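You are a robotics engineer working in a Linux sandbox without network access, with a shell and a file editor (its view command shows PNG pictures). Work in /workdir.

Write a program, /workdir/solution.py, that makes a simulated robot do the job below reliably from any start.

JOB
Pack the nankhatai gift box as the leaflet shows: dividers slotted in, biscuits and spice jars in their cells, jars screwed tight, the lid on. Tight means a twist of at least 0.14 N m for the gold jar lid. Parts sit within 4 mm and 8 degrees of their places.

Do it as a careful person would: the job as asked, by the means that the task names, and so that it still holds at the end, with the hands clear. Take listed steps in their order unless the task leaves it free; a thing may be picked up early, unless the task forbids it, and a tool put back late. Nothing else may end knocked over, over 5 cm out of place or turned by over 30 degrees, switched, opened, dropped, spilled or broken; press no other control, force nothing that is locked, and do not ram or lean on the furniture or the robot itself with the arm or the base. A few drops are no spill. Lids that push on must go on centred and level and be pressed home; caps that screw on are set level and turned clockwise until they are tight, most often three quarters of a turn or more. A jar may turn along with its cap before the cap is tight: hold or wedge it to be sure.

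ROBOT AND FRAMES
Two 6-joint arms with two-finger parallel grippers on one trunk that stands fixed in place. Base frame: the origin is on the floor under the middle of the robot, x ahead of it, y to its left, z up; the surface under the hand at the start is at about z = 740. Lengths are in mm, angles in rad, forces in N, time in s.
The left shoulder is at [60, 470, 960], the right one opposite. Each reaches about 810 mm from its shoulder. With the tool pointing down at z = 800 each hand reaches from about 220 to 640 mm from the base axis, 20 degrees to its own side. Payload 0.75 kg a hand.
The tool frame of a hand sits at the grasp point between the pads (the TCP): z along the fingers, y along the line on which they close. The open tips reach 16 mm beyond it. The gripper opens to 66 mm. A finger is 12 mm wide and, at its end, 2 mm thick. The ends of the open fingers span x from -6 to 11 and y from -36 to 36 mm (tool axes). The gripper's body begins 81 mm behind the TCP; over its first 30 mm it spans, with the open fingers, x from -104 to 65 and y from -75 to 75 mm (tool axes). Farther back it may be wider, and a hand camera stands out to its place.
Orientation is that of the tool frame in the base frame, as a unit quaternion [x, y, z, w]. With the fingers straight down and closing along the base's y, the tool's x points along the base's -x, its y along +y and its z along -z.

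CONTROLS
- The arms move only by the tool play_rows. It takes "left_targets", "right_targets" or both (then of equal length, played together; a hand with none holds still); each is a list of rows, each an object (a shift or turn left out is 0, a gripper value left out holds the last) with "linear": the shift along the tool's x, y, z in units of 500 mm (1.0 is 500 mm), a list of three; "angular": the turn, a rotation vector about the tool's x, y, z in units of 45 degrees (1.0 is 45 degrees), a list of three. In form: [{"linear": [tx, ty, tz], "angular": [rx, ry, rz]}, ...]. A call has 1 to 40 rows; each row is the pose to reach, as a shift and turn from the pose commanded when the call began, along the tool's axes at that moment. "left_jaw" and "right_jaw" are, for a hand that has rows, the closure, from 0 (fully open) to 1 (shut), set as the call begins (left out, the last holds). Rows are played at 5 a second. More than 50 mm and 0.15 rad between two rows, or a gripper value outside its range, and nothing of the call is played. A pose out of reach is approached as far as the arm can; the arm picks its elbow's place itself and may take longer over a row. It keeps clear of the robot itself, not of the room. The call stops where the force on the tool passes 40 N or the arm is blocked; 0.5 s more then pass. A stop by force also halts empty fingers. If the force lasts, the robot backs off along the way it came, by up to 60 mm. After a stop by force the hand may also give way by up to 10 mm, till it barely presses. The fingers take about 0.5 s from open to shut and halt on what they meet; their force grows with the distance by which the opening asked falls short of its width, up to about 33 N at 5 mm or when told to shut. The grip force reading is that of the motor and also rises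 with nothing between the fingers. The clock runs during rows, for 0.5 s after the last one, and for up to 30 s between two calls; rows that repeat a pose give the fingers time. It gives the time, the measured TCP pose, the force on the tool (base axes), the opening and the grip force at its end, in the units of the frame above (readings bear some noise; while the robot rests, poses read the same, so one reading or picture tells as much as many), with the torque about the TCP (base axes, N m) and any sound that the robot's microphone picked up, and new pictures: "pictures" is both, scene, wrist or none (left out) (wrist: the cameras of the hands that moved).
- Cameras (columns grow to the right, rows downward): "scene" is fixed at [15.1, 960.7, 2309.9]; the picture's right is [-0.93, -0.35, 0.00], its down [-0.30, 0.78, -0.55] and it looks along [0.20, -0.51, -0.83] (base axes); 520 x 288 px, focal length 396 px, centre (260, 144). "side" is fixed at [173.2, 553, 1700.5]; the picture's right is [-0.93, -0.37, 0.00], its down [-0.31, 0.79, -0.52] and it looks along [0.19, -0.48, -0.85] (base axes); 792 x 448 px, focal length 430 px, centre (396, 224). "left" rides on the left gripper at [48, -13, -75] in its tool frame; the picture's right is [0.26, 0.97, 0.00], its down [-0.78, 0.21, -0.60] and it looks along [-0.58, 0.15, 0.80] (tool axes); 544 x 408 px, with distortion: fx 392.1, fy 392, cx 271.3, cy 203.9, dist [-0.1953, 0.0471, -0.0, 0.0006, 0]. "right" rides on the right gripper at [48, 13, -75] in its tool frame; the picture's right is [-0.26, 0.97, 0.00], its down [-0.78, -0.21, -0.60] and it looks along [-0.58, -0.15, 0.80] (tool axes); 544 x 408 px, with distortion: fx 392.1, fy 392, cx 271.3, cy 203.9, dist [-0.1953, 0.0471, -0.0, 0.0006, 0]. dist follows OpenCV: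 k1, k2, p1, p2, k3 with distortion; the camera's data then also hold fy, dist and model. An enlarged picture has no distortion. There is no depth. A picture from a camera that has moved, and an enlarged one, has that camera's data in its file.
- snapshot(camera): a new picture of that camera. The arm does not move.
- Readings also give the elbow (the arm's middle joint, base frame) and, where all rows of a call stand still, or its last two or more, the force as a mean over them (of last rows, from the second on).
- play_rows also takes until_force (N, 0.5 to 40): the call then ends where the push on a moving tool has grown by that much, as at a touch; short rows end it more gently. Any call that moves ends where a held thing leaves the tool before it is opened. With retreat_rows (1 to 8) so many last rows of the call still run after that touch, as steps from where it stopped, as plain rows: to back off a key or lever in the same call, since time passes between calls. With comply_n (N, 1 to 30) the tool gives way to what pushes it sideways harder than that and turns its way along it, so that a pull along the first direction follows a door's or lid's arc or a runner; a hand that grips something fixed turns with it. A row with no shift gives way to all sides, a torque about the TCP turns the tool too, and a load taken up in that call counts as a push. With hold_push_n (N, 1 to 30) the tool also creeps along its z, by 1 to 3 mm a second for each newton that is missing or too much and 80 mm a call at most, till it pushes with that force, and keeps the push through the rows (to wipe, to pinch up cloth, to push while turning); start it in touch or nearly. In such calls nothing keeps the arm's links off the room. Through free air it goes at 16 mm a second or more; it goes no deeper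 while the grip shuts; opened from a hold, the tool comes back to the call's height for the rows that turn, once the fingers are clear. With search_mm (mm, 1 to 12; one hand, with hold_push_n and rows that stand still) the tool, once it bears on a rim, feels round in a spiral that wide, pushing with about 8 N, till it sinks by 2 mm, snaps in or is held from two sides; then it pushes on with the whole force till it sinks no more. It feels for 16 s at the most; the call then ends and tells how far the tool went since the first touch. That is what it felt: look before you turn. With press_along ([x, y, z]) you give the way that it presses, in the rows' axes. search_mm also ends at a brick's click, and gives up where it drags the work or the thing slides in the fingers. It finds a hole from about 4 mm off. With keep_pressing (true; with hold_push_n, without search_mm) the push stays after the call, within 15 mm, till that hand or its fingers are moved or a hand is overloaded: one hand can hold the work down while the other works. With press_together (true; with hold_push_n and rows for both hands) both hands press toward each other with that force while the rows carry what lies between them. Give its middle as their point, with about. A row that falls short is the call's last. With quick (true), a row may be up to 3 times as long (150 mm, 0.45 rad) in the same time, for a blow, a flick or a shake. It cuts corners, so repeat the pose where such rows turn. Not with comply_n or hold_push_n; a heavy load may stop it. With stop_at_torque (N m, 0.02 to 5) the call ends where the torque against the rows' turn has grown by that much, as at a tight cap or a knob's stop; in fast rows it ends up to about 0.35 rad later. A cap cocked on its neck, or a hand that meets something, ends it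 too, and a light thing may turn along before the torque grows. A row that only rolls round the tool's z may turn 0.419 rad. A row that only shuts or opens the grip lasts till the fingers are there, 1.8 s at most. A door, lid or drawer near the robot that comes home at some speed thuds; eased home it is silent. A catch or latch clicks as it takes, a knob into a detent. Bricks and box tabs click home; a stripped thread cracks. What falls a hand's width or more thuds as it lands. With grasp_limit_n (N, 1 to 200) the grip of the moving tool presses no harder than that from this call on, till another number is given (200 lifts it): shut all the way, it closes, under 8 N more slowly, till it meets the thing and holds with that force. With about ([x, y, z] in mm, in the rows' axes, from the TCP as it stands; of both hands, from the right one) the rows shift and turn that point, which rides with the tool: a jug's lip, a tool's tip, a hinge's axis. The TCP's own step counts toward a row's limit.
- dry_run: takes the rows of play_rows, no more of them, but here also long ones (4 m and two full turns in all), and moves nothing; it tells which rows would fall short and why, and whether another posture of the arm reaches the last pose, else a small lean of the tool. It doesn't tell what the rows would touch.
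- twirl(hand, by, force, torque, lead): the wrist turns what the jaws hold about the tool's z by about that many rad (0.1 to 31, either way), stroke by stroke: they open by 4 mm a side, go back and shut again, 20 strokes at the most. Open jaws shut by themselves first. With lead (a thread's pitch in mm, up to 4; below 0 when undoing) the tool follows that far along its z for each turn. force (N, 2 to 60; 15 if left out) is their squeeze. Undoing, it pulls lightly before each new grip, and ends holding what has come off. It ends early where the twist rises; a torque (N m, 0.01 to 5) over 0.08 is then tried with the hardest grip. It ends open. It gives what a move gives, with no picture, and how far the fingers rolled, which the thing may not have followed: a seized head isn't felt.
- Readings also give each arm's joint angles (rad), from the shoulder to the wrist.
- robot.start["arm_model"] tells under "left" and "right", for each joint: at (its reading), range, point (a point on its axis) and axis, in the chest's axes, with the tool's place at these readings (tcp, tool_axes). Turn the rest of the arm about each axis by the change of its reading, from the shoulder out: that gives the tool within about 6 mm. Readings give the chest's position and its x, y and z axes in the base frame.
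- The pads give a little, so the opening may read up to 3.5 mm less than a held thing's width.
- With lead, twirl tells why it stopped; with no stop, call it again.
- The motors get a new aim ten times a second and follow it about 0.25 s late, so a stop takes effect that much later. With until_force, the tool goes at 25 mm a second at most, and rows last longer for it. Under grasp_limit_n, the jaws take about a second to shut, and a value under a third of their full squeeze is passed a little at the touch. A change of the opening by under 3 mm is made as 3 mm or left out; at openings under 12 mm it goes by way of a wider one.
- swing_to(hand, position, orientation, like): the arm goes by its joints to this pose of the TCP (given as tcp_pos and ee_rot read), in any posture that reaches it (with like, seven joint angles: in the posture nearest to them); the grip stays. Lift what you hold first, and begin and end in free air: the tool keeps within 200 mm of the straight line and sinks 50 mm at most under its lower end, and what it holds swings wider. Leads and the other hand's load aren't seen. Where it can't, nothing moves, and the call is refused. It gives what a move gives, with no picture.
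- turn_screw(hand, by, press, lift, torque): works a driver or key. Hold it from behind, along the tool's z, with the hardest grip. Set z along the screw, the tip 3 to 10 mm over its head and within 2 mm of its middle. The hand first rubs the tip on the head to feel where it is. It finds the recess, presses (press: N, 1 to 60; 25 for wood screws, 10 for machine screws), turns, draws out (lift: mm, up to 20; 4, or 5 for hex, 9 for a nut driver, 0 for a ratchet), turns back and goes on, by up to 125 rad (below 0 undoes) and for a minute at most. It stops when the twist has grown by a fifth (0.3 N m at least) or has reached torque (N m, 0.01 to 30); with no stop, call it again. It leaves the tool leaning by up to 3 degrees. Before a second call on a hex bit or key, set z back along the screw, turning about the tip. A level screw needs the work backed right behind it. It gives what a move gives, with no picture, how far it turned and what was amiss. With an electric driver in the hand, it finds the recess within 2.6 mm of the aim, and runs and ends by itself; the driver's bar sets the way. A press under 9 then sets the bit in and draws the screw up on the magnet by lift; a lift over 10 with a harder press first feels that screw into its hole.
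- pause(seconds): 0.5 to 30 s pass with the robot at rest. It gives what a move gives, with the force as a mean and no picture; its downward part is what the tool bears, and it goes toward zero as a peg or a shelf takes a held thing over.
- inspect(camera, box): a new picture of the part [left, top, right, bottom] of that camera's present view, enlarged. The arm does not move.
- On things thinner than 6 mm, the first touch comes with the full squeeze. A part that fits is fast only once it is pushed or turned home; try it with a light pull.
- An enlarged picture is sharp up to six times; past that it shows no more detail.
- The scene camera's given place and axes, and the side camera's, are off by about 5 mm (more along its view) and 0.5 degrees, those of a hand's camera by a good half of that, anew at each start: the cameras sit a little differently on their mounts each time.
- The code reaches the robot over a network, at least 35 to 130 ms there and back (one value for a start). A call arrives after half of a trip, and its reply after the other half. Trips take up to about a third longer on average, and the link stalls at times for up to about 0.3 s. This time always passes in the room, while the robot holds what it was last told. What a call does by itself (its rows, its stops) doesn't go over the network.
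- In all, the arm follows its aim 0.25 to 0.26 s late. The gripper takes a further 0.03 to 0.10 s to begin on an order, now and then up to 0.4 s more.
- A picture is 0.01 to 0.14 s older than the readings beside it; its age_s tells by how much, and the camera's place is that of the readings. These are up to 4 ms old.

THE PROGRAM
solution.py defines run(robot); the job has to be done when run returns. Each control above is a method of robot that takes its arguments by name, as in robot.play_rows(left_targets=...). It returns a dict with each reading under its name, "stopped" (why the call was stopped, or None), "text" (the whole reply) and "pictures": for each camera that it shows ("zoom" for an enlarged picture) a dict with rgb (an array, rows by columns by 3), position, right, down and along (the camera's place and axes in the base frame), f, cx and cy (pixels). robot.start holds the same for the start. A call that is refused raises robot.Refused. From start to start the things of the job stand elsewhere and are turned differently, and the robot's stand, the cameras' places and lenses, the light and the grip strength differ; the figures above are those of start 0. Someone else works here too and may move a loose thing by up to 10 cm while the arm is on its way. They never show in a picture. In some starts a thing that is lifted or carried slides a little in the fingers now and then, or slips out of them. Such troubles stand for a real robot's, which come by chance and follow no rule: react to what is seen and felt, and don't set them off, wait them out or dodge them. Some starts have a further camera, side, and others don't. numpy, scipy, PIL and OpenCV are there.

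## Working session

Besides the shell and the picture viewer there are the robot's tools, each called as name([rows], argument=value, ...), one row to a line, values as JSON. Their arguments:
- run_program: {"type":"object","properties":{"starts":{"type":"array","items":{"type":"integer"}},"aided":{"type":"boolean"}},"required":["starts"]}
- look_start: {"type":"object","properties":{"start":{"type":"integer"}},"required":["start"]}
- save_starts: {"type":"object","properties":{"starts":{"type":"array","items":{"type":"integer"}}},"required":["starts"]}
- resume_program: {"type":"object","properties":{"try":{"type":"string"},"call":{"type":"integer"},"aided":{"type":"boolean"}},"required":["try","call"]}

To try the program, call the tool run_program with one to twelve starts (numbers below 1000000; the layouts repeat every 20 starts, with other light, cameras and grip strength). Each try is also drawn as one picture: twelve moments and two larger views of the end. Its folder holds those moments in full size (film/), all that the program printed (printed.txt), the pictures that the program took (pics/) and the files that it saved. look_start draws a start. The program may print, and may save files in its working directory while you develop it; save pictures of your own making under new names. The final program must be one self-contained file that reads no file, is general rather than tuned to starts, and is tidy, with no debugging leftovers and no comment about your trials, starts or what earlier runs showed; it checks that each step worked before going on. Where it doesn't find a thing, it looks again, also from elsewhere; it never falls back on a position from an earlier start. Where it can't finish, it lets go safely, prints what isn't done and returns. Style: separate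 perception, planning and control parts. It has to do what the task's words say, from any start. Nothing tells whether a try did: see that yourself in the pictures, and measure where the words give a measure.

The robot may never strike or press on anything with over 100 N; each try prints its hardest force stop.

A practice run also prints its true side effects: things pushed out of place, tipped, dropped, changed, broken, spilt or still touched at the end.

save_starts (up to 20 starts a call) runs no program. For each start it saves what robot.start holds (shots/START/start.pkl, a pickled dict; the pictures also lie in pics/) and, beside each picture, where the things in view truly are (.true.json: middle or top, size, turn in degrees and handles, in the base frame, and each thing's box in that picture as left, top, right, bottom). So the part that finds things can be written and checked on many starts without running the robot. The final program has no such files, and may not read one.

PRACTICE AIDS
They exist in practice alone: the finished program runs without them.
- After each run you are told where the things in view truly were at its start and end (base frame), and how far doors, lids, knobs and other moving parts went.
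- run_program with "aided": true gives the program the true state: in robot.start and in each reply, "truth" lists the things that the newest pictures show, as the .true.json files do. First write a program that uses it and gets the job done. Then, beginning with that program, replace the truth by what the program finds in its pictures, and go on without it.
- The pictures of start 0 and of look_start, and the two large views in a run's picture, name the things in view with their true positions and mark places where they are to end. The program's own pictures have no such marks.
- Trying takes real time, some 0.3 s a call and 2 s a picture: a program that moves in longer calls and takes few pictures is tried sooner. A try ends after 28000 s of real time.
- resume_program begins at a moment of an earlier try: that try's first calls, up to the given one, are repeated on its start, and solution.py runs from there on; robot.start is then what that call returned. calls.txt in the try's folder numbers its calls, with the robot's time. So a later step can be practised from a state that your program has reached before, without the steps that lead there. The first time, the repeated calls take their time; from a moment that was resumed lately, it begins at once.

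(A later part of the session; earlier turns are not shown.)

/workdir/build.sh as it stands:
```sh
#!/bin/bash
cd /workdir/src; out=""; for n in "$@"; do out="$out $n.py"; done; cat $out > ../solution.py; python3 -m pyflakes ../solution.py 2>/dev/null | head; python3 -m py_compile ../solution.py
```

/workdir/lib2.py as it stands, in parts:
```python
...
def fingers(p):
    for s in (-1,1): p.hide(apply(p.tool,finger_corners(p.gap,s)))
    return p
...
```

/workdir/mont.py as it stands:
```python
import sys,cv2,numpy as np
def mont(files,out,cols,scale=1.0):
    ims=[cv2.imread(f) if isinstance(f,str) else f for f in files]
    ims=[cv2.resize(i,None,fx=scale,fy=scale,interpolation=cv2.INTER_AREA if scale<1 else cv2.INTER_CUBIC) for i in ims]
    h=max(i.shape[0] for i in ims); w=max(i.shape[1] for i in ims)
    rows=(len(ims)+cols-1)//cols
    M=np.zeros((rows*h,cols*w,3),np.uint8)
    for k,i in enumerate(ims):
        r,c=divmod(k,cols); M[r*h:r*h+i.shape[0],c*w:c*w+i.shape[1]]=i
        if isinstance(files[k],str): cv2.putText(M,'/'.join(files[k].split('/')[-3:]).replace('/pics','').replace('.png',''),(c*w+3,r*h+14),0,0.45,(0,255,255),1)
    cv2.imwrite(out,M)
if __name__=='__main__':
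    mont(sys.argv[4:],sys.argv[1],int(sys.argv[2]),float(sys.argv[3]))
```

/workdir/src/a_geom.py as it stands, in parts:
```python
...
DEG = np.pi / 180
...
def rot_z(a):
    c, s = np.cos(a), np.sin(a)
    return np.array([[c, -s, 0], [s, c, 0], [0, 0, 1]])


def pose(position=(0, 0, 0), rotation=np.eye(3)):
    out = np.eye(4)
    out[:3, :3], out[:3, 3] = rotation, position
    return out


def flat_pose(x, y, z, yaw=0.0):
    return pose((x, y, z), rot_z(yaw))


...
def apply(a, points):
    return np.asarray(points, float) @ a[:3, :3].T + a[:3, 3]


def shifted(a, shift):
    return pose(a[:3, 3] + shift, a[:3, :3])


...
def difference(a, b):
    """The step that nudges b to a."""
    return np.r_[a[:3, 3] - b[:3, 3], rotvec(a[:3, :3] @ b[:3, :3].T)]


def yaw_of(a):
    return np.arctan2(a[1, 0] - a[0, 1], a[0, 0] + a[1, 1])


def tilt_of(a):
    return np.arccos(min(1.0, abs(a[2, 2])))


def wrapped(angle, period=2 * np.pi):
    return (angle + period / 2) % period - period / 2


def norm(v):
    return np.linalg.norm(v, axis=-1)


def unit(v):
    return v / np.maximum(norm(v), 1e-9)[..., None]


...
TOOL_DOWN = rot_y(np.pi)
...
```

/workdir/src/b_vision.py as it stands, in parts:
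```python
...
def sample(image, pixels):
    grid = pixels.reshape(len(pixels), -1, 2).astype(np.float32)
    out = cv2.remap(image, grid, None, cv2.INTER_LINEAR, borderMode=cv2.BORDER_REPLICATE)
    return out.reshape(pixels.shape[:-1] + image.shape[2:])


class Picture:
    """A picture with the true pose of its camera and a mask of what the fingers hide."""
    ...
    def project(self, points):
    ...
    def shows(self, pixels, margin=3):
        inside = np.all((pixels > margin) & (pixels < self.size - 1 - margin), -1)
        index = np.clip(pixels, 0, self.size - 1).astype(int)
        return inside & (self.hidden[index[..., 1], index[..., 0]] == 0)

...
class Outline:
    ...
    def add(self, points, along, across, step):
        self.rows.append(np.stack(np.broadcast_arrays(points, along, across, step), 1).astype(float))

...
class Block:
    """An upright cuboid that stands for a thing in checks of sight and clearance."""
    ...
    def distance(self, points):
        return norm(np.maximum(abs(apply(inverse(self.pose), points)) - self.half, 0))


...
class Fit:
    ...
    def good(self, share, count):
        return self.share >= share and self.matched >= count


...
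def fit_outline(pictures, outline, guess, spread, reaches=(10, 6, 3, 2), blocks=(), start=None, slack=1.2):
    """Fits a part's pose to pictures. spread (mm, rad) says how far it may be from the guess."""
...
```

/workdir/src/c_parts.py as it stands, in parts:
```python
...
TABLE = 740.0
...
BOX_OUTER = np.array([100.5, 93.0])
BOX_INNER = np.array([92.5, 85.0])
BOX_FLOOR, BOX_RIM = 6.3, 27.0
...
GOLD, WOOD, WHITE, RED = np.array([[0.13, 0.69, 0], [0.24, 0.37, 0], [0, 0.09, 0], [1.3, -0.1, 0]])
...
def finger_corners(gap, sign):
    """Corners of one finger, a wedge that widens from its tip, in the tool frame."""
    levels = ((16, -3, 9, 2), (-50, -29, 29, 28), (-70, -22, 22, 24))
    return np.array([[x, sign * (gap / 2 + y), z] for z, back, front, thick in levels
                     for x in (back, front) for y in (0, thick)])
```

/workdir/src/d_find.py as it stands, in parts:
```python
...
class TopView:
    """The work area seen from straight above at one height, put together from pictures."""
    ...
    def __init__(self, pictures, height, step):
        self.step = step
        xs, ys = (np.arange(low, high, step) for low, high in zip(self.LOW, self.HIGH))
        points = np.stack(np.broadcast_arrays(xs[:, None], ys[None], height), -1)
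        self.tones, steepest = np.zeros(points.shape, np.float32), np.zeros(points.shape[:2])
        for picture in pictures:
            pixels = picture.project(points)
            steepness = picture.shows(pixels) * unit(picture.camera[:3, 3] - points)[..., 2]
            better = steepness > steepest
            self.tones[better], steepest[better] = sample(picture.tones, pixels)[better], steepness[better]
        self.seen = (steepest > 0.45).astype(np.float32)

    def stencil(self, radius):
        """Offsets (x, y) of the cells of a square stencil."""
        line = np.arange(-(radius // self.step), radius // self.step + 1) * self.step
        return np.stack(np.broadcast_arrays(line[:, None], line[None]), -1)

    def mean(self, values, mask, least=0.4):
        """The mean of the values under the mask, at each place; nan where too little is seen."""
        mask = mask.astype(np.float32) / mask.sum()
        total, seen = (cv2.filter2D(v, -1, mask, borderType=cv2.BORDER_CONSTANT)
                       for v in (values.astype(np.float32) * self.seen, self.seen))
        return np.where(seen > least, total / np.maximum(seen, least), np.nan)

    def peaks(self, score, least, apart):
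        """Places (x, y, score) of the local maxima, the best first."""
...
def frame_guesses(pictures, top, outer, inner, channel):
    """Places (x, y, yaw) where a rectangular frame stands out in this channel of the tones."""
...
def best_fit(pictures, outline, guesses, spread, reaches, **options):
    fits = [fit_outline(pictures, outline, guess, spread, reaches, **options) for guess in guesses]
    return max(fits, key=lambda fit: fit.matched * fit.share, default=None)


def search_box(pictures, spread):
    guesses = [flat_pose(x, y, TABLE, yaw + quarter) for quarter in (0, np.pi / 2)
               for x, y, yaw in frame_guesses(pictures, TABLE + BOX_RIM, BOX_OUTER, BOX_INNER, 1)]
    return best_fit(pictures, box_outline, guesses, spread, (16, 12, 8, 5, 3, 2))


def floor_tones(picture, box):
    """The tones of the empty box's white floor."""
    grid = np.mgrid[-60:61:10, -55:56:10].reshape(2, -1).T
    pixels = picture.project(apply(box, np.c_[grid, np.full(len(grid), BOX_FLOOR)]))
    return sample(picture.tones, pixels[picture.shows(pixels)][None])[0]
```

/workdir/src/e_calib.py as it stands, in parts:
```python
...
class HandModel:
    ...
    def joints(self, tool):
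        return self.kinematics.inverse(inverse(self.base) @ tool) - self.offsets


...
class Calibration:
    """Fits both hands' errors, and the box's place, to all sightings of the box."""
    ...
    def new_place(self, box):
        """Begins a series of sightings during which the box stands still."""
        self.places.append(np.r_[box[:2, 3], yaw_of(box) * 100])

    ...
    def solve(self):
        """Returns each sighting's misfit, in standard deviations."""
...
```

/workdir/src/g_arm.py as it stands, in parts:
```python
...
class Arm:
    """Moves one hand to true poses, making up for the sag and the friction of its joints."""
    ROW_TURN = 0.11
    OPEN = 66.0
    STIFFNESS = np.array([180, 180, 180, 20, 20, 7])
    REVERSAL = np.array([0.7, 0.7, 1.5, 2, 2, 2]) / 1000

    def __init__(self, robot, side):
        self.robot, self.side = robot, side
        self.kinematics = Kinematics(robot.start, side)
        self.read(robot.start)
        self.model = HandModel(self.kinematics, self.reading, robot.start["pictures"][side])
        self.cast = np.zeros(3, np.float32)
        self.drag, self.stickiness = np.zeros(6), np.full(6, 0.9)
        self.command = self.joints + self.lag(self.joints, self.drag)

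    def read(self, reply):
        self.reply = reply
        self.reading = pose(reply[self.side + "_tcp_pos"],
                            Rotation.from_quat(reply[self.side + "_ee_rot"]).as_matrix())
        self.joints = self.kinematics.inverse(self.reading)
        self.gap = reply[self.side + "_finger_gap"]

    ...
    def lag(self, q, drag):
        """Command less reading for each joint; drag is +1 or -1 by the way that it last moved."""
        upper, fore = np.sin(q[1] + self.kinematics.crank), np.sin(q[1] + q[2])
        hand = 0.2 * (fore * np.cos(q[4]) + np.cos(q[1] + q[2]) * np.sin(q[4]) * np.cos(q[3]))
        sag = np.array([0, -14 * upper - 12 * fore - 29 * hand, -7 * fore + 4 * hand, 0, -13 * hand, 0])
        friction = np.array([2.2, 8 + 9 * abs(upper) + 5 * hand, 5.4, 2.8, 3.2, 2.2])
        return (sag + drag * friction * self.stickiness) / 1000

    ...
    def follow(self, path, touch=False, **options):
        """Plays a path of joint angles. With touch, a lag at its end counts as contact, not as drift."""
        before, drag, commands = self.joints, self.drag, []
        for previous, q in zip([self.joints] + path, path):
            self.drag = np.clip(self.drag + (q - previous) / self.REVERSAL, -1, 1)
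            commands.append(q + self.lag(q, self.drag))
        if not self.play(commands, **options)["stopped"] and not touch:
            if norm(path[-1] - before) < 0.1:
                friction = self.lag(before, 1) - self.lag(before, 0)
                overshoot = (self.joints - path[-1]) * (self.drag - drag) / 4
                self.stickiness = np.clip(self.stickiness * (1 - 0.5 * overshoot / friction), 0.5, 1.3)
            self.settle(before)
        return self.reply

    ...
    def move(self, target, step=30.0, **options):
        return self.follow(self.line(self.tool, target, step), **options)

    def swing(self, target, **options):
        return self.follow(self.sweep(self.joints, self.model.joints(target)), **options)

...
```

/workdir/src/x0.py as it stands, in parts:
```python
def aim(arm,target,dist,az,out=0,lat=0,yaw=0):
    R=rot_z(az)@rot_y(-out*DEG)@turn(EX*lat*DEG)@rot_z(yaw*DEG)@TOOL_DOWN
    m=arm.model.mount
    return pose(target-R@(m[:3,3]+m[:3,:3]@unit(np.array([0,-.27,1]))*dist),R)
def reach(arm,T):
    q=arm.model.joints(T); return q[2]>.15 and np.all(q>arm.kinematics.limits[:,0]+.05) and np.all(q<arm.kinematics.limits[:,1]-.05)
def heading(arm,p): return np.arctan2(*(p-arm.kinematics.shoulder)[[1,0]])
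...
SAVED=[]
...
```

```bash
cd /workdir; cat > lib3.py <<'EOF'
import pickle,cv2,numpy as np,glob,time
src=''.join(open(f'/workdir/src/{n}.py').read() for n in ('a_geom','b_vision','c_parts','d_find','e_calib'))
exec(src)
from mont import mont
np.set_printoptions(precision=2,suppress=True,linewidth=200)
exec(''.join(open('/workdir/lib2.py').readlines()[5:]))
def load(run):
    V=pickle.load(open(run+'/views.pkl','rb')); casts,box,truth=pickle.load(open(run+'/extra.pkl','rb'))[:3]
    out=[]
    for v in V:
        side='right' if 'right' in v[0] else 'left'
        rgb=v[1] if isinstance(v[1],np.ndarray) else cv2.imdecode(np.frombuffer(v[1],np.uint8),1)
        p=Picture(dict(rgb=rgb,f=v[3][0],fy=v[3][1],cx=v[4][0]+.5,cy=v[4][1]+.5,dist=v[5]),v[2],casts[side]); p.tool=v[6]; p.gap=v[7]; p.name=v[0]
        out.append(fingers(p))
    return out,box,truth
def untone(t):
    r,y,b=t[...,0],t[...,1],t[...,2]
    g=b-(r-y)/3; l=np.stack([g-y,g,g+r],-1)
    return np.clip(np.exp(l)*190,0,255).astype(np.uint8)
EOF
cat > t20.py <<'EOF'
from lib3 import *
ims=[]
for r in ('022_start24','022_start31'):
    P,box,truth=load('runs/'+r); S=[p for p in P if 'survey' in p.name]
    t0=time.time(); v=TopView(S,765,1.5); print(time.time()-t0)
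    im=untone(v.tones)*(v.seen[...,None]>0); ims.append(im[::-1,::-1].astype(np.uint8))
mont(ims,'v/m1.png',1,1.4)
EOF
python3 t20.py
```

```text
0.4687645435333252
0.4418046474456787
```

View /workdir/v/m1.png

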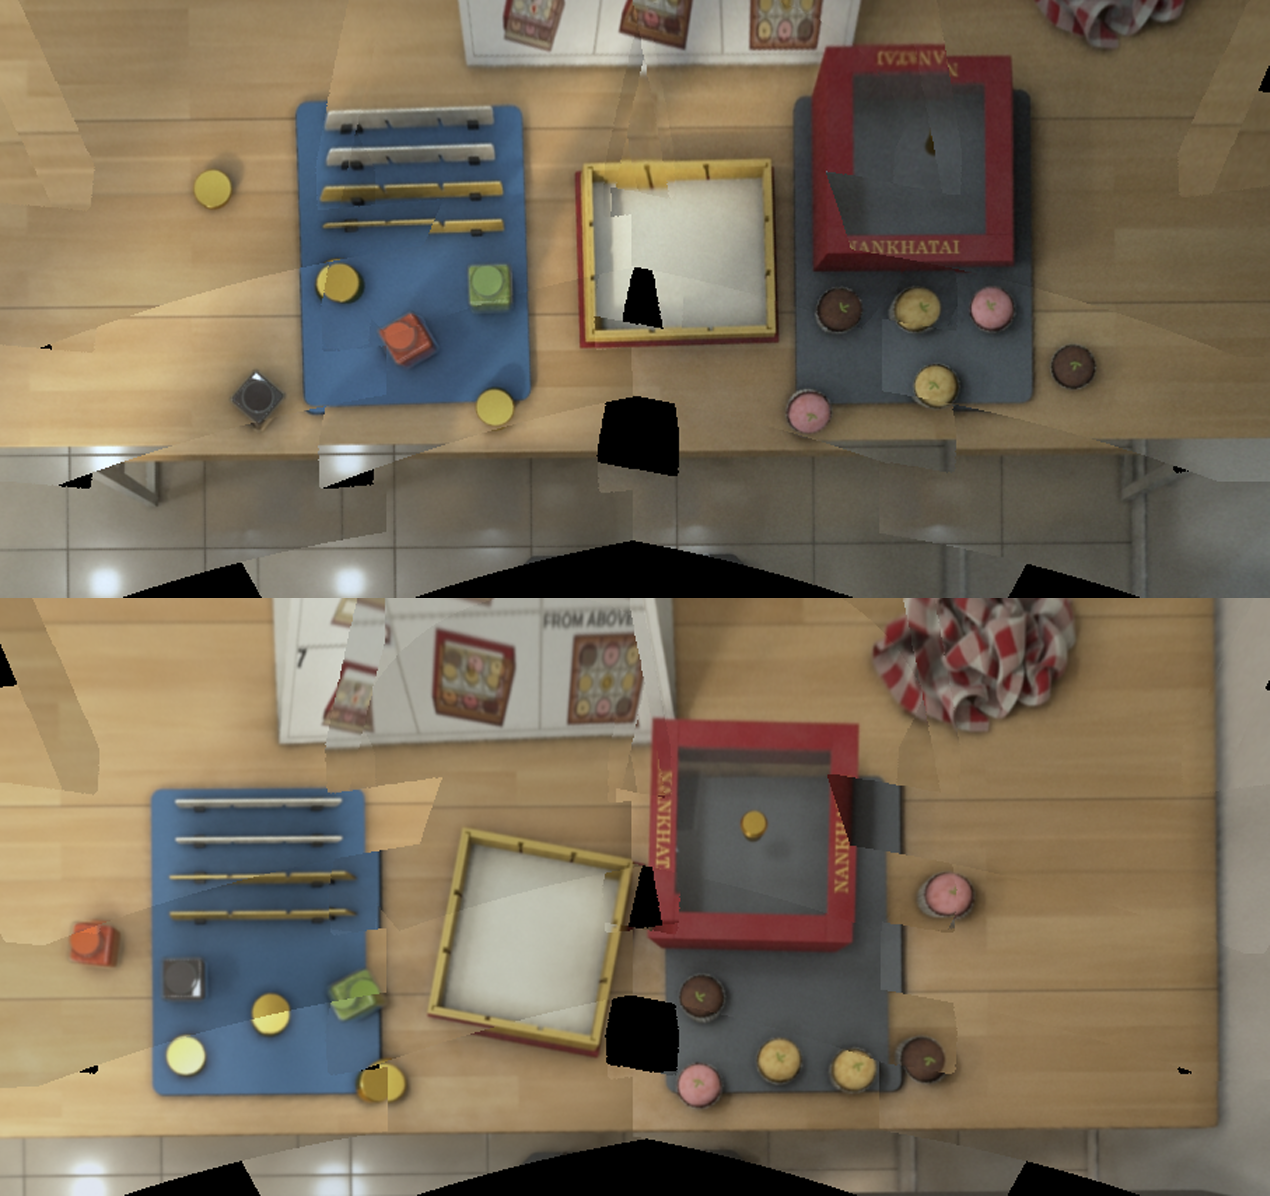

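```bash
cd /workdir; python3 - <<'EOF'
s=open('src/d_find.py').read()
old=s[s.index("        self.tones, steepest = np.zeros"):s.index("    def stencil")]
new='''        total, weights = np.zeros(points.shape, np.float32), np.zeros(points.shape[:2], np.float32)
        for picture in pictures:
            pixels = picture.project(points)
            steepness = unit(picture.camera[:3, 3] - points)[..., 2]
            weight = (picture.shows(pixels) & (steepness > 0.5)) * steepness ** 8
            total += sample(picture.tones, pixels) * weight[..., None]
            weights += weight
        self.tones, self.seen = total / np.maximum(weights, 1e-6)[..., None], (weights > 0).astype(np.float32)

'''
open('src/d_find.py','w').write(s.replace(old,new))
EOF
cat > t21.py <<'EOF'
from lib3 import *
import sys
from collections import defaultdict
D=defaultdict(list)
for r in sys.argv[1:]:
    P,box,truth=load(r)
    for t in truth:
        n=t['name']
        if 'divider' in n or 'gift' in n: continue
        top=np.array([t['centre'][0]+1.5,t['centre'][1]+2,t['centre'][2]+t['size'][2]/2-(4 if 'bisc' in n else 0)])
        g=np.mgrid[-14:15:2,-14:15:2].reshape(2,-1).T; g=g[(norm(g)<14)&(norm(g)>(7 if 'bisc' in n else -1))]
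        for p in P:
            if 'survey' not in p.name and 'close' not in p.name: continue
            px=p.project(top+np.c_[g,0*g[:,0]])
            if p.shows(px).all() and unit(p.camera[:3,3]-top)[2]>.6: D[n].append(np.median(sample(p.tones,px[None])[0],0))
for n,v in D.items():
    v=np.array(v); print(n,len(v),np.median(v,0),v.std(0),np.percentile(v,3,axis=0),np.percentile(v,97,axis=0))
EOF
python3 t21.py runs/022_start24 runs/022_start31; python3 t20.py
```

```text
square saffron jar 4 [ 0.62  0.4  -0.63] [0.03 0.09 0.13] [ 0.6   0.32 -0.84] [ 0.67  0.52 -0.5 ]
square pistachio jar 5 [-0.18  0.56 -0.56] [0.02 0.09 0.14] [-0.2   0.48 -0.8 ] [-0.15  0.7  -0.4 ]
square clove jar 9 [ 0.05  0.04 -0.99] [0.02 0.02 0.21] [-0.   -0.01 -1.35] [ 0.07  0.06 -0.74]
cardamom biscuit case 16 [ 0.12  0.47 -0.5 ] [0.02 0.02 0.1 ] [ 0.11  0.45 -0.66] [ 0.16  0.51 -0.36]
rose biscuit case 13 [ 0.3   0.   -0.45] [0.01 0.02 0.08] [ 0.29 -0.01 -0.54] [ 0.33  0.05 -0.3 ]
cocoa biscuit case 10 [ 0.26  0.2  -1.29] [0.02 0.02 0.15] [ 0.24  0.18 -1.48] [ 0.3   0.25 -1.02]
gold jar lid 6 [ 0.13  0.73 -0.37] [0.07 0.16 0.21] [-0.01  0.38 -0.6 ] [0.17 0.78 0.01]
0.6665129661560059
0.5582773685455322
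```

View /workdir/v/m1.png

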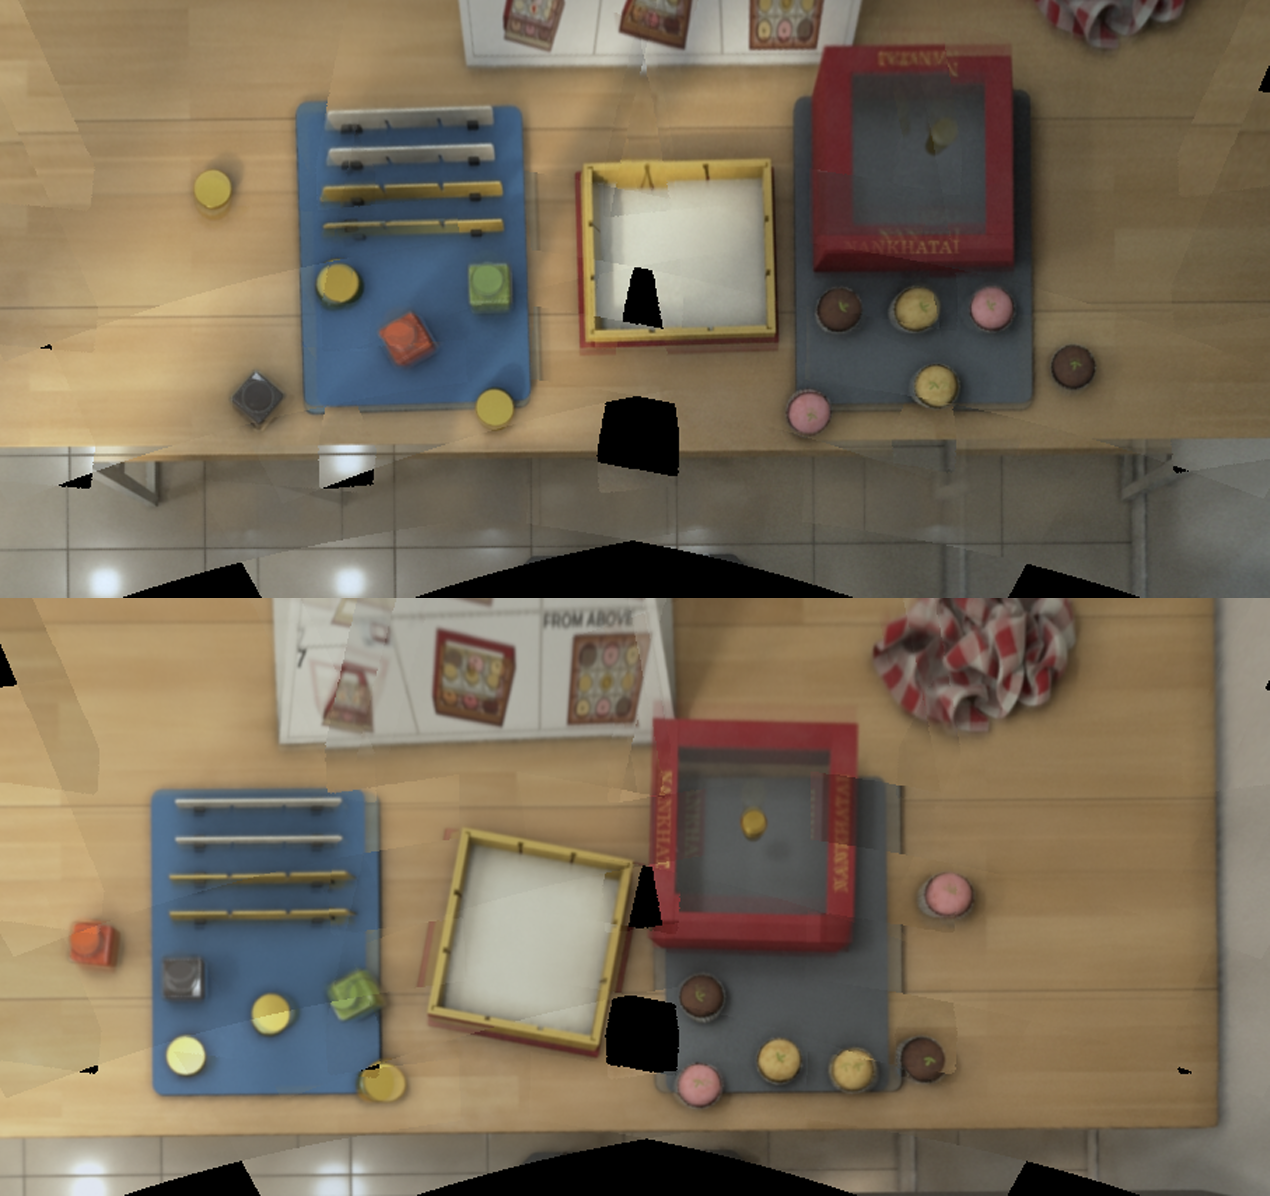

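```bash
cd /workdir; df -h . | tail -1; cat > t22.py <<'EOF'
from lib3 import *
for r in ('022_start24','022_start31'):
    P,box,truth=load('runs/'+r); p=P[0]
    print(box[:3,3],yaw_of(box)/DEG)
    for x,y,yaw in frame_guesses([p],TABLE+BOX_RIM,BOX_OUTER,BOX_INNER,1):
        for q in (0,np.pi/2):
            f=fit_outline([p],box_outline,flat_pose(x,y,TABLE,yaw+q),[20,20,15,.1,.1,.1],(16,12,8,5,3,2))
            print(x,y,round((yaw+q)/DEG),f.pose[:3,3],round(yaw_of(f.pose)/DEG),round(tilt_of(f.pose)/DEG,1),f.matched,f.seen)
EOF
python3 t22.py
```

```text
/dev/vda        252G  2.1G   80G   3% /
[553.22 -48.59 740.  ] 91.68627140905187
555.0 -47.5 90 [562.18 -50.84 743.13] 91 2.5 364 390
555.0 -47.5 180 [553.88 -43.82 755.89] 176 7.8 214 390
557.5 -50.0 84 [562.19 -50.84 743.12] 91 2.5 364 390
557.5 -50.0 174 [553.75 -43.78 756.03] 175 7.9 222 390
562.5 -47.5 0 [553.79 -43.84 756.  ] -5 7.8 220 390
562.5 -47.5 90 [562.19 -50.84 743.12] 91 2.6 364 390
557.5 -50.0 96 [562.18 -50.83 743.13] 91 2.6 364 390
557.5 -50.0 186 [553.75 -43.78 756.05] 176 7.8 218 390
[455.78 111.14 740.  ] 169.26323548288374
465.0 137.5 168 [470.42 136.15 741.96] 170 5.7 167 206
465.0 137.5 258 [499.61 133.47 712.5 ] -100 4.5 179 221
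472.5 127.5 78 [499.61 133.56 712.85] 80 4.3 176 221
472.5 127.5 168 [470.42 136.16 741.98] 170 5.6 168 206
475.0 122.5 84 [499.64 133.46 712.42] 80 4.5 180 221
475.0 122.5 174 [470.42 136.15 741.97] 170 5.7 168 206
467.5 140.0 162 [470.42 136.16 741.98] 170 5.6 168 206
467.5 140.0 252 [499.62 133.51 712.63] -100 4.4 180 221
```

```bash
cd /workdir; python3 - <<'EOF'
s=open('src/d_find.py').read()
s=s.replace('''    return max(fits, key=lambda fit: fit.matched * fit.share, default=None)
''','''    merit = [fit.matched * fit.share / (1 + ((fit.pose - guess)[2, 3] / 25) ** 2) for fit, guess in zip(fits, guesses)]
    return fits[int(np.argmax(merit))] if fits else None
''')
s=s.replace("steepness ** 8","steepness ** 5")
s+='''

def disc_guesses(view, colour, spread, radius):
    """Places (x, y, score) where a disc of this colour stands out."""
    like = np.exp(-0.5 * (((view.tones - colour) / spread) ** 2).sum(-1))
    away = norm(view.stencil(radius + 20))
    around = view.mean(like, (away > radius + 8) & (away < radius + 18), 0.1)
    return view.peaks(view.mean(like, away < radius - 3) - np.nan_to_num(around), 0.15, 30)
'''
open('src/d_find.py','w').write(s)
s=open('src/g_arm.py').read()
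old=s[s.index("            if norm(path[-1] - before) < 0.1:"):s.index("            self.settle(before)")]
s=s.replace(old,'')
s=s.replace("self.drag, self.stickiness = np.zeros(6), np.full(6, 0.9)","self.drag = np.zeros(6)")
s=s.replace("drag * friction * self.stickiness","drag * friction * self.STICKINESS").replace("    OPEN = 66.0\n","    OPEN = 66.0\n    STICKINESS = 0.8\n")
s=s.replace("before, drag, commands = self.joints, self.drag, []","before, commands = self.joints, []")
open('src/g_arm.py','w').write(s)
EOF
cat > src/y2.py <<'EOF'
def keep(name,p,arm):
    SAVED.append((name,cv2.imencode('.png',p.rgb.astype(np.uint8))[1].tobytes(),p.camera,p.focal,p.centre,p.dist,arm.tool,arm.gap))
def seek_view(a,target,dist,out,az=None,lat=0,yaw=0):
    for o in range(out,60,4):
        T=aim(a,np.array(target,float),dist,heading(a,np.array(target)) if az is None else az,o,lat,yaw)
        if reach(a,T) and a.model.joints(T)[2]>.35: return T
LOOSE=[20,20,15,.1,.1,.1]
MOVES=[]
_settle=Arm.settle
def settle(self,before):
    MOVES.append((self.side,before,self.joints,self.command.copy(),self.drag.copy())); _settle(self,before); MOVES[-1]+=(self.command.copy(),)
Arm.settle=settle
def setup(robot):
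    A={s:Arm(robot,s) for s in ('left','right')}; L,R=A['left'],A['right']; L.other,R.other=R,L
    R.swing(pose([300,-450,1000],TOOL_DOWN))
    L.swing(seek_view(L,(500,0,750),450,10),pictures='wrist'); p=L.picture(); keep('first',p,L)
    f=search_box([p],LOOSE); print('search',f.pose[:3,3],round(yaw_of(f.pose)/DEG),f.matched,f.seen,end=' ')
    L.swing(seek_view(L,f.pose[:3,3],420,10),pictures='wrist'); p=L.picture(); keep('second',p,L)
    f=search_box([p],LOOSE); print('search',f.pose[:3,3],round(yaw_of(f.pose)/DEG),f.matched,f.seen)
    cal=Calibration([a.model for a in A.values()]); cal.new_place(f.pose); cal.add(L.model,L.joints,p,f); cal.solve()
    for a,sg in ((L,1),(R,-1)):
        fl=[]
        for dist,yaw,out,lat in ((320,0,10,0),(230,0,25,0),(400,0,40,0),(250,40,15,25),(250,90,20,0),(250,-40,15,-25),(250,-90,20,0),(350,-30,30,-20),(350,30,30,20)):
            b=cal.box(); T=seek_view(a,b[:3,3],dist,out,None,lat,yaw)
            if T is None: print('no view',dist,yaw); continue
            a.swing(T,pictures='wrist'); p=a.picture()
            f=fit_outline([p],box_outline,b,LOOSE,(30,20,12,6,3,2)); tag=''
            if not f.good(.6,80):
                keep('bad '+a.side,p,a); tag='S%d/%d'%(f.matched,f.seen); f=search_box([p],LOOSE)
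                if f is None: print('none'); continue
                if abs(wrapped(yaw_of(f.pose)-yaw_of(b)))>np.pi/2: f.pose=f.pose@pose(rotation=rot_z(np.pi))
                print(a.side,tag,f.matched,f.seen,end=' | ')
            if f.good(.6,80): cal.add(a.model,a.joints,p,f); fl.append(floor_tones(p,f.pose))
            r=cal.solve()
        a.cast=(np.median(np.vstack(fl),0)-WHITE).astype(np.float32)
        a.swing(pose([300,450*sg,1000],TOOL_DOWN))
    print(len(r),r.max().round(1),np.median(r).round(1),cal.places)
    return A,cal
def run(robot):
    truth0=robot.start['truth']; A,cal=setup(robot); S=[]; E=[]
    for a,sg in ((A['left'],1),(A['right'],-1)):
        for x,y in ((330,60),(470,60),(610,60),(610,270),(470,270),(330,270),(330,480),(470,480),(610,480)):
            a.swing(seek_view(a,(x,y*sg,750),390,-10,0),pictures='wrist'); S.append(a.picture()); keep('survey '+a.side,S[-1],a)
        names=('square',) if sg>0 else ('biscuit',)
        todo=[(np.array(t['centre']),'close') for t in truth0 if any(k in t['name'] for k in names)]
        if sg>0:
            g=[g for g in disc_guesses(TopView(S,756,2),[.13,.72,-.4],[.08,.17,.5],21) if norm(g[:2]-cal.box()[:2,3])>150 and g[1]>0][:3]
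            todo+=[(np.array([x,y,750]),'close') for x,y,s in g]
            todo+=[(np.array(t['centre']),'wide') for t in truth0 if 'divider' in t['name']][::3]
        else: todo+=[(np.array(t['centre']),'wide') for t in truth0 if 'box lid' in t['name']]
        for n,(P,tag) in enumerate(todo):
            for out,lat in ((-12,0),(15,25 if n%2 else -25))[:1 if tag=='wide' else 2]:
                T=seek_view(a,P,170 if tag=='close' else 260 if sg>0 else 330,out,None,lat)
                if T is not None: a.swing(T,pictures='wrist'); keep(tag+' '+a.side,a.picture(),a)
            T=pose([P[0],P[1],870],TOOL_DOWN)
            if reach(a,T) and n<2:
                a.swing(shifted(T,[0,0,20])); a.move(T,step=8); e=[norm(difference(a.tool,T)[:3])]
                for i in range(3): a.move(T,hold=2); e.append(norm(difference(a.tool,T)[:3]))
                E.append(e)
        a.swing(pose([300,450*sg,1000],TOOL_DOWN))
    print(np.array(E).round(1).tolist())
    pickle.dump(SAVED,open('views.pkl','wb'))
    pickle.dump(({s:a.cast for s,a in A.items()},cal.box(),truth0,MOVES),open('extra.pkl','wb'))
EOF
./build.sh a_geom b_vision c_parts d_find e_calib g_arm dev x0 y2
```

```text
(no output)
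```

run_program(starts=[27,32,35,36,38,39], aided=true)

```text
start 27: the program ran to its end; ended at 223 s after 90 calls; force stops 0; side effects: none; picture: runs/023_start27/film.png
truly, at the start (base frame, mm): gift box middle [467.0, 108.0, 753.0], turned -97.0 degrees; long divider middle [480.0, 400.0, 758.0], turned -90.0 degrees; long divider middle [520.0, 400.0, 758.0], turned -90.0 degrees; short divider middle [560.0, 400.0, 758.0], turned -90.0 degrees; short divider middle [600.0, 400.0, 758.0], turned -90.0 degrees; square saffron jar middle [332.0, 574.0, 762.0], turned -2.0 degrees; square pistachio jar middle [401.0, 265.0, 767.0], turned 2.0 degrees; square clove jar middle [436.0, 541.0, 766.0], turned 172.0 degrees; cardamom biscuit case middle [315.0, -157.0, 764.0], turned 178.0 degrees; rose biscuit case middle [306.0, -71.0, 764.0], turned -55.0 degrees; cocoa biscuit case middle [322.0, -247.0, 764.0], turned -87.0 degrees; cocoa biscuit case middle [385.0, -80.0, 764.0], turned -87.0 degrees; rose biscuit case middle [392.0, -244.0, 764.0], turned -87.0 degrees; cardamom biscuit case middle [488.0, -340.0, 756.0], turned -173.0 degrees; gift box lid middle [533.0, -155.0, 786.0], turned -87.0 degrees; gold jar lid middle [513.0, 551.0, 746.0], turned 103.0 degrees
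truly, at the end (base frame, mm): gift box middle [467.0, 108.0, 753.0], turned -97.0 degrees; long divider middle [480.0, 400.0, 758.0], turned -90.0 degrees; long divider middle [520.0, 400.0, 758.0], turned -90.0 degrees; short divider middle [560.0, 400.0, 758.0], turned -90.0 degrees; short divider middle [600.0, 400.0, 758.0], turned -90.0 degrees; square saffron jar middle [332.0, 574.0, 762.0], turned -2.0 degrees; square pistachio jar middle [401.0, 265.0, 767.0], turned 2.0 degrees; square clove jar middle [436.0, 541.0, 766.0], turned 172.0 degrees; cardamom biscuit case middle [315.0, -157.0, 764.0], turned 178.0 degrees; rose biscuit case middle [306.0, -71.0, 764.0], turned -55.0 degrees; cocoa biscuit case middle [322.0, -247.0, 764.0], turned -87.0 degrees; cocoa biscuit case middle [385.0, -80.0, 764.0], turned -87.0 degrees; rose biscuit case middle [392.0, -244.0, 764.0], turned -87.0 degrees; cardamom biscuit case middle [488.0, -340.0, 756.0], turned -173.0 degrees; gift box lid middle [533.0, -155.0, 786.0], turned -87.0 degrees; gold jar lid middle [513.0, 551.0, 746.0], turned 103.0 degrees
search [483.3   93.86 747.29] 78 206 230 search [475.96  94.91 747.58] 78 322 330
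19 5.4 1.4 [array([464.73, 115.23, 147.39])]
[[3.5, 1.3, 1.7, 1.1], [5.3, 1.0, 1.2, 0.7], [4.8, 1.6, 1.3, 1.2], [3.2, 1.1, 2.3, 0.5]]

start 32: the program ran to its end; ended at 221 s after 90 calls; force stops 0; side effects: none; picture: runs/023_start32/film.png
truly, at the start (base frame, mm): gift box middle [466.0, 42.0, 753.0], turned -86.0 degrees; long divider middle [480.0, 300.0, 758.0], turned -90.0 degrees; long divider middle [520.0, 300.0, 758.0], turned -90.0 degrees; short divider middle [560.0, 300.0, 758.0], turned -90.0 degrees; short divider middle [600.0, 300.0, 758.0], turned -90.0 degrees; square saffron jar middle [367.0, 318.0, 770.0], turned -8.0 degrees; square pistachio jar middle [418.0, 238.0, 770.0], turned -96.0 degrees; square clove jar middle [435.0, 398.0, 770.0], turned -96.0 degrees; cardamom biscuit case middle [387.0, -255.0, 764.0], turned -90.0 degrees; rose biscuit case middle [317.0, -173.0, 764.0], turned -90.0 degrees; cocoa biscuit case middle [385.0, -349.0, 764.0], turned -120.0 degrees; cocoa biscuit case middle [431.0, -136.0, 764.0], turned -128.0 degrees; rose biscuit case middle [317.0, -439.0, 756.0], turned -71.0 degrees; cardamom biscuit case middle [317.0, -255.0, 764.0], turned -90.0 degrees; gift box lid middle [554.0, -335.0, 785.0], turned -76.0 degrees; gold jar lid middle [311.0, 450.0, 746.0], turned 91.0 degrees
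truly, at the end (base frame, mm): gift box middle [466.0, 42.0, 753.0], turned -86.0 degrees; long divider middle [480.0, 300.0, 758.0], turned -90.0 degrees; long divider middle [520.0, 300.0, 758.0], turned -90.0 degrees; short divider middle [560.0, 300.0, 758.0], turned -90.0 degrees; short divider middle [600.0, 300.0, 758.0], turned -90.0 degrees; square saffron jar middle [367.0, 318.0, 770.0], turned -8.0 degrees; square pistachio jar middle [418.0, 238.0, 770.0], turned -96.0 degrees; square clove jar middle [435.0, 398.0, 770.0], turned -96.0 degrees; cardamom biscuit case middle [387.0, -255.0, 764.0], turned -90.0 degrees; rose biscuit case middle [317.0, -173.0, 764.0], turned -90.0 degrees; cocoa biscuit case middle [385.0, -349.0, 764.0], turned -120.0 degrees; cocoa biscuit case middle [431.0, -136.0, 764.0], turned -128.0 degrees; rose biscuit case middle [317.0, -439.0, 756.0], turned -71.0 degrees; cardamom biscuit case middle [317.0, -255.0, 764.0], turned -90.0 degrees; gift box lid middle [552.0, -369.0, 785.0], turned -60.0 degrees; gold jar lid middle [311.0, 450.0, 746.0], turned 91.0 degrees
search [482.71  29.11 746.67] 93 279 304 search [480.5   27.85 747.03] 93 342 351
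19 4.7 1.7 [array([459.16,  42.06, 163.93])]
[[3.7, 0.8, 0.6, 2.1], [3.8, 2.8, 1.6, 1.4], [2.6, 1.4, 1.5, 2.3], [2.2, 0.5, 2.4, 0.8]]

start 35: the program ran to its end; ended at 231 s after 90 calls; force stops 0; side effects: none; picture: runs/023_start35/film.png
truly, at the start (base frame, mm): gift box middle [597.0, 98.0, 753.0], turned -90.0 degrees; long divider middle [530.0, 350.0, 758.0], turned -90.0 degrees; long divider middle [570.0, 350.0, 758.0], turned -90.0 degrees; short divider middle [610.0, 350.0, 758.0], turned -90.0 degrees; short divider middle [650.0, 350.0, 758.0], turned -90.0 degrees; square saffron jar middle [361.0, 507.0, 762.0], turned 129.0 degrees; square pistachio jar middle [463.0, 294.0, 770.0], turned -11.0 degrees; square clove jar middle [483.0, 369.0, 770.0], turned -75.0 degrees; cardamom biscuit case middle [442.0, -196.0, 764.0], turned -94.0 degrees; rose biscuit case middle [378.0, -109.0, 764.0], turned -94.0 degrees; cocoa biscuit case middle [356.0, -309.0, 764.0], turned -74.0 degrees; cocoa biscuit case middle [448.0, -115.0, 764.0], turned -94.0 degrees; rose biscuit case middle [520.0, -361.0, 756.0], turned 115.0 degrees; cardamom biscuit case middle [372.0, -191.0, 764.0], turned -94.0 degrees; gift box lid middle [586.0, -207.0, 786.0], turned -94.0 degrees; gold jar lid middle [485.0, 473.0, 753.0], turned -167.0 degrees
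truly, at the end (base frame, mm): gift box middle [520.0, 76.0, 753.0], turned -90.0 degrees; long divider middle [530.0, 350.0, 758.0], turned -90.0 degrees; long divider middle [570.0, 350.0, 758.0], turned -90.0 degrees; short divider middle [610.0, 350.0, 758.0], turned -90.0 degrees; short divider middle [650.0, 350.0, 758.0], turned -90.0 degrees; square saffron jar middle [361.0, 507.0, 762.0], turned 129.0 degrees; square pistachio jar middle [463.0, 294.0, 770.0], turned -11.0 degrees; square clove jar middle [483.0, 369.0, 770.0], turned -75.0 degrees; cardamom biscuit case middle [442.0, -196.0, 764.0], turned -94.0 degrees; rose biscuit case middle [378.0, -110.0, 764.0], turned -94.0 degrees; cocoa biscuit case middle [356.0, -309.0, 764.0], turned -74.0 degrees; cocoa biscuit case middle [448.0, -115.0, 764.0], turned -94.0 degrees; rose biscuit case middle [539.0, -441.0, 756.0], turned 49.0 degrees; cardamom biscuit case middle [372.0, -191.0, 764.0], turned -94.0 degrees; gift box lid middle [651.0, -342.0, 783.0], turned -66.0 degrees; gold jar lid middle [485.0, 473.0, 753.0], turned -167.0 degrees
search [608.42  95.31 752.8 ] 86 236 296 search [600.01 104.24 745.91] 86 307 316
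right S44/192 243 252 | none
right S41/205 153 172 | right S74/314 47 390 | 17 227.8 1.8 [array([587.71,  84.97, 155.16])]
[[3.1, 0.7, 1.2, 0.7], [2.5, 0.9, 1.5, 0.2], [2.7, 1.4, 2.1, 2.0], [2.6, 1.1, 2.2, 0.5]]

start 36: the program ran to its end; ended at 214 s after 88 calls; force stops 0; side effects: none; picture: runs/023_start36/film.png
truly, at the start (base frame, mm): gift box middle [533.0, 95.0, 753.0], turned 6.0 degrees; long divider middle [530.0, 350.0, 758.0], turned -90.0 degrees; long divider middle [570.0, 350.0, 758.0], turned -90.0 degrees; short divider middle [610.0, 350.0, 758.0], turned -90.0 degrees; short divider middle [650.0, 350.0, 758.0], turned -90.0 degrees; square saffron jar middle [385.0, 505.0, 762.0], turned 34.0 degrees; square pistachio jar middle [326.0, 418.0, 767.0], turned -91.0 degrees; square clove jar middle [460.0, 430.0, 770.0], turned -90.0 degrees; cardamom biscuit case middle [349.0, -325.0, 764.0], turned -159.0 degrees; rose biscuit case middle [331.0, -130.0, 763.0], turned 95.0 degrees; cocoa biscuit case middle [502.0, -368.0, 756.0], turned 107.0 degrees; cocoa biscuit case middle [437.0, -123.0, 764.0], turned -90.0 degrees; rose biscuit case middle [437.0, -287.0, 764.0], turned -90.0 degrees; cardamom biscuit case middle [367.0, -205.0, 764.0], turned -90.0 degrees; gift box lid middle [582.0, -205.0, 786.0], turned -90.0 degrees; gold jar lid middle [544.0, 499.0, 746.0], turned 60.0 degrees
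truly, at the end (base frame, mm): gift box middle [533.0, 95.0, 753.0], turned 6.0 degrees; long divider middle [530.0, 350.0, 758.0], turned -90.0 degrees; long divider middle [570.0, 350.0, 758.0], turned -90.0 degrees; short divider middle [610.0, 350.0, 758.0], turned -90.0 degrees; short divider middle [650.0, 350.0, 758.0], turned -90.0 degrees; square saffron jar middle [385.0, 505.0, 762.0], turned 34.0 degrees; square pistachio jar middle [326.0, 418.0, 767.0], turned -91.0 degrees; square clove jar middle [460.0, 430.0, 770.0], turned -90.0 degrees; cardamom biscuit case middle [349.0, -325.0, 764.0], turned -159.0 degrees; rose biscuit case middle [331.0, -130.0, 763.0], turned 95.0 degrees; cocoa biscuit case middle [502.0, -368.0, 756.0], turned 107.0 degrees; cocoa biscuit case middle [437.0, -123.0, 764.0], turned -90.0 degrees; rose biscuit case middle [437.0, -287.0, 764.0], turned -90.0 degrees; cardamom biscuit case middle [433.0, -229.0, 764.0], turned -92.0 degrees; gift box lid middle [582.0, -205.0, 786.0], turned -90.0 degrees; gold jar lid middle [544.0, 499.0, 746.0], turned 60.0 degrees
search [546.02  82.9  742.93] -176 301 320 search [543.02  87.24 740.22] -177 308 321
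19 2.7 1.2 [array([ 529.47,   97.42, -303.2 ])]
[[1.0, 1.5, 0.2, 0.2], [2.0, 0.7, 0.2, 1.6], [2.3, 1.6, 2.0, 0.8], [2.2, 1.3, 1.4, 1.6]]

start 38: the program ran to its end; ended at 225 s after 90 calls; force stops 0; side effects: none; picture: runs/023_start38/film.png
truly, at the start (base frame, mm): gift box middle [595.0, 75.0, 753.0], turned -90.0 degrees; long divider middle [580.0, 350.0, 758.0], turned -90.0 degrees; long divider middle [620.0, 350.0, 758.0], turned -90.0 degrees; short divider middle [660.0, 350.0, 758.0], turned -90.0 degrees; short divider middle [700.0, 350.0, 758.0], turned -90.0 degrees; square saffron jar middle [617.0, 500.0, 764.0], turned 111.0 degrees; square pistachio jar middle [500.0, 218.0, 767.0], turned -97.0 degrees; square clove jar middle [533.0, 382.0, 770.0], turned -91.0 degrees; cardamom biscuit case middle [507.0, -384.0, 756.0], turned -106.0 degrees; rose biscuit case middle [379.0, -139.0, 763.0], turned -175.0 degrees; cocoa biscuit case middle [420.0, -380.0, 756.0], turned 113.0 degrees; cocoa biscuit case middle [487.0, -123.0, 764.0], turned -90.0 degrees; rose biscuit case middle [638.0, -316.0, 764.0], turned 122.0 degrees; cardamom biscuit case middle [404.0, -284.0, 764.0], turned 4.0 degrees; gift box lid middle [643.0, -149.0, 785.0], turned -91.0 degrees; gold jar lid middle [401.0, 374.0, 754.0], turned 72.0 degrees
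truly, at the end (base frame, mm): gift box middle [595.0, 75.0, 753.0], turned -90.0 degrees; long divider middle [580.0, 350.0, 758.0], turned -90.0 degrees; long divider middle [620.0, 350.0, 758.0], turned -90.0 degrees; short divider middle [660.0, 350.0, 758.0], turned -90.0 degrees; short divider middle [700.0, 350.0, 758.0], turned -90.0 degrees; square saffron jar middle [617.0, 500.0, 764.0], turned 111.0 degrees; square pistachio jar middle [500.0, 218.0, 767.0], turned -97.0 degrees; square clove jar middle [533.0, 382.0, 770.0], turned -91.0 degrees; cardamom biscuit case middle [507.0, -384.0, 756.0], turned -106.0 degrees; rose biscuit case middle [379.0, -139.0, 763.0], turned -175.0 degrees; cocoa biscuit case middle [420.0, -380.0, 756.0], turned 113.0 degrees; cocoa biscuit case middle [487.0, -123.0, 764.0], turned -90.0 degrees; rose biscuit case middle [638.0, -316.0, 764.0], turned 122.0 degrees; cardamom biscuit case middle [404.0, -284.0, 764.0], turned 4.0 degrees; gift box lid middle [646.0, -145.0, 785.0], turned -91.0 degrees; gold jar lid middle [401.0, 374.0, 754.0], turned 72.0 degrees
search [599.58  58.42 742.62] 91 279 304 search [604.56  59.05 742.64] 91 325 340
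19 5.4 1.7 [array([593.37,  78.67, 157.93])]
[[0.8, 3.7, 1.3, 0.5], [1.3, 0.7, 1.2, 0.3], [3.2, 1.1, 2.0, 1.1], [2.3, 2.0, 1.3, 1.3]]

start 39: the program ran to its end; ended at 224 s after 90 calls; force stops 0; side effects: none; picture: runs/023_start39/film.png
truly, at the start (base frame, mm): gift box middle [477.0, 35.0, 753.0], turned -94.0 degrees; long divider middle [480.0, 300.0, 758.0], turned -90.0 degrees; long divider middle [520.0, 300.0, 758.0], turned -90.0 degrees; short divider middle [560.0, 300.0, 758.0], turned -90.0 degrees; short divider middle [600.0, 300.0, 758.0], turned -90.0 degrees; square saffron jar middle [403.0, 379.0, 770.0], turned 81.0 degrees; square pistachio jar middle [424.0, 197.0, 770.0], turned 44.0 degrees; square clove jar middle [316.0, 438.0, 766.0], turned 176.0 degrees; cardamom biscuit case middle [386.0, -239.0, 764.0], turned -89.0 degrees; rose biscuit case middle [315.0, -158.0, 764.0], turned -89.0 degrees; cocoa biscuit case middle [441.0, -404.0, 756.0], turned 106.0 degrees; cocoa biscuit case middle [385.0, -157.0, 764.0], turned -89.0 degrees; rose biscuit case middle [347.0, -373.0, 762.0], turned 112.0 degrees; cardamom biscuit case middle [313.0, -260.0, 764.0], turned -59.0 degrees; gift box lid middle [531.0, -236.0, 786.0], turned -89.0 degrees; gold jar lid middle [399.0, 454.0, 746.0], turned -109.0 degrees
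truly, at the end (base frame, mm): gift box middle [477.0, 35.0, 753.0], turned -94.0 degrees; long divider middle [480.0, 300.0, 758.0], turned -90.0 degrees; long divider middle [520.0, 300.0, 758.0], turned -90.0 degrees; short divider middle [560.0, 300.0, 758.0], turned -90.0 degrees; short divider middle [600.0, 300.0, 758.0], turned -90.0 degrees; square saffron jar middle [403.0, 379.0, 770.0], turned 81.0 degrees; square pistachio jar middle [424.0, 197.0, 770.0], turned 44.0 degrees; square clove jar middle [316.0, 438.0, 766.0], turned 176.0 degrees; cardamom biscuit case middle [386.0, -239.0, 764.0], turned -89.0 degrees; rose biscuit case middle [315.0, -158.0, 764.0], turned -89.0 degrees; cocoa biscuit case middle [441.0, -404.0, 756.0], turned 106.0 degrees; cocoa biscuit case middle [385.0, -157.0, 764.0], turned -89.0 degrees; rose biscuit case middle [347.0, -373.0, 762.0], turned 112.0 degrees; cardamom biscuit case middle [313.0, -260.0, 764.0], turned -59.0 degrees; gift box lid middle [531.0, -236.0, 786.0], turned -89.0 degrees; gold jar lid middle [399.0, 454.0, 746.0], turned -109.0 degrees
search [448.24  43.47 728.1 ] 83 247 256 search [451.62  43.62 723.89] -96 326 339
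19 4.1 1.3 [array([ 482.48,   32.66, -164.4 ])]
[[3.2, 0.8, 1.4, 2.7], [2.3, 1.1, 2.0, 1.3], [2.4, 0.6, 1.5, 0.9], [3.8, 0.3, 1.2, 1.1]]
```

```bash
cd /workdir; cat > t20.py <<'EOF'
from lib3 import *
import sys
ims=[]
for r in sys.argv[2:]:
    P,box,truth=load('runs/'+r); S=[p for p in P if 'survey' in p.name]
    v=TopView(S,float(sys.argv[1]),1.5)
    im=untone(v.tones)*(v.seen[...,None]>0); ims.append(im[::-1,::-1].astype(np.uint8))
mont(ims,'v/m1.png',2,1)
EOF
python3 t20.py 745 023_start27 023_start32 023_start35 023_start36 023_start38 023_start39
cat > t23.py <<'EOF'
from lib3 import *
for r in ('023_start32','023_start35','023_start38','023_start36'):
    P,box,truth=load('runs/'+r)
    lid=[t for t in truth if 'box lid' in t['name']][0]; L=flat_pose(*lid['centre'][:2],748+27.5,lid['yaw']*DEG); B=Block(L,np.array([105.5,98,27.5])); K=Block(shifted(L,[0,0,38]),np.array([12,12,11]))
    out=[]
    for i,p in enumerate(P):
        tips=apply(p.tool,np.vstack([finger_corners(66,s) for s in (-1,1)]))
        d=min(B.distance(tips).min(),K.distance(tips).min())
        if d<40 or 'bad' in p.name: out.append((i,p.name,round(d),round(tips[:,2].min())))
    print(r,out)
EOF
python3 t23.py
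```

```text
023_start32 [(41, 'close right', 38, 799)]
023_start35 [(2, 'bad right', 79, 836), (3, 'bad right', 150, 846), (4, 'bad right', 108, 858), (5, 'bad right', 120, 930), (45, 'close right', 37, 840)]
023_start38 [(41, 'close right', 38, 805), (42, 'close right', 39, 833), (43, 'close right', 0, 799)]
023_start36 [(36, 'close right', 28, 821), (37, 'close right', 18, 795), (38, 'close right', 37, 831), (39, 'close right', 22, 803), (40, 'close right', 40, 830)]
```

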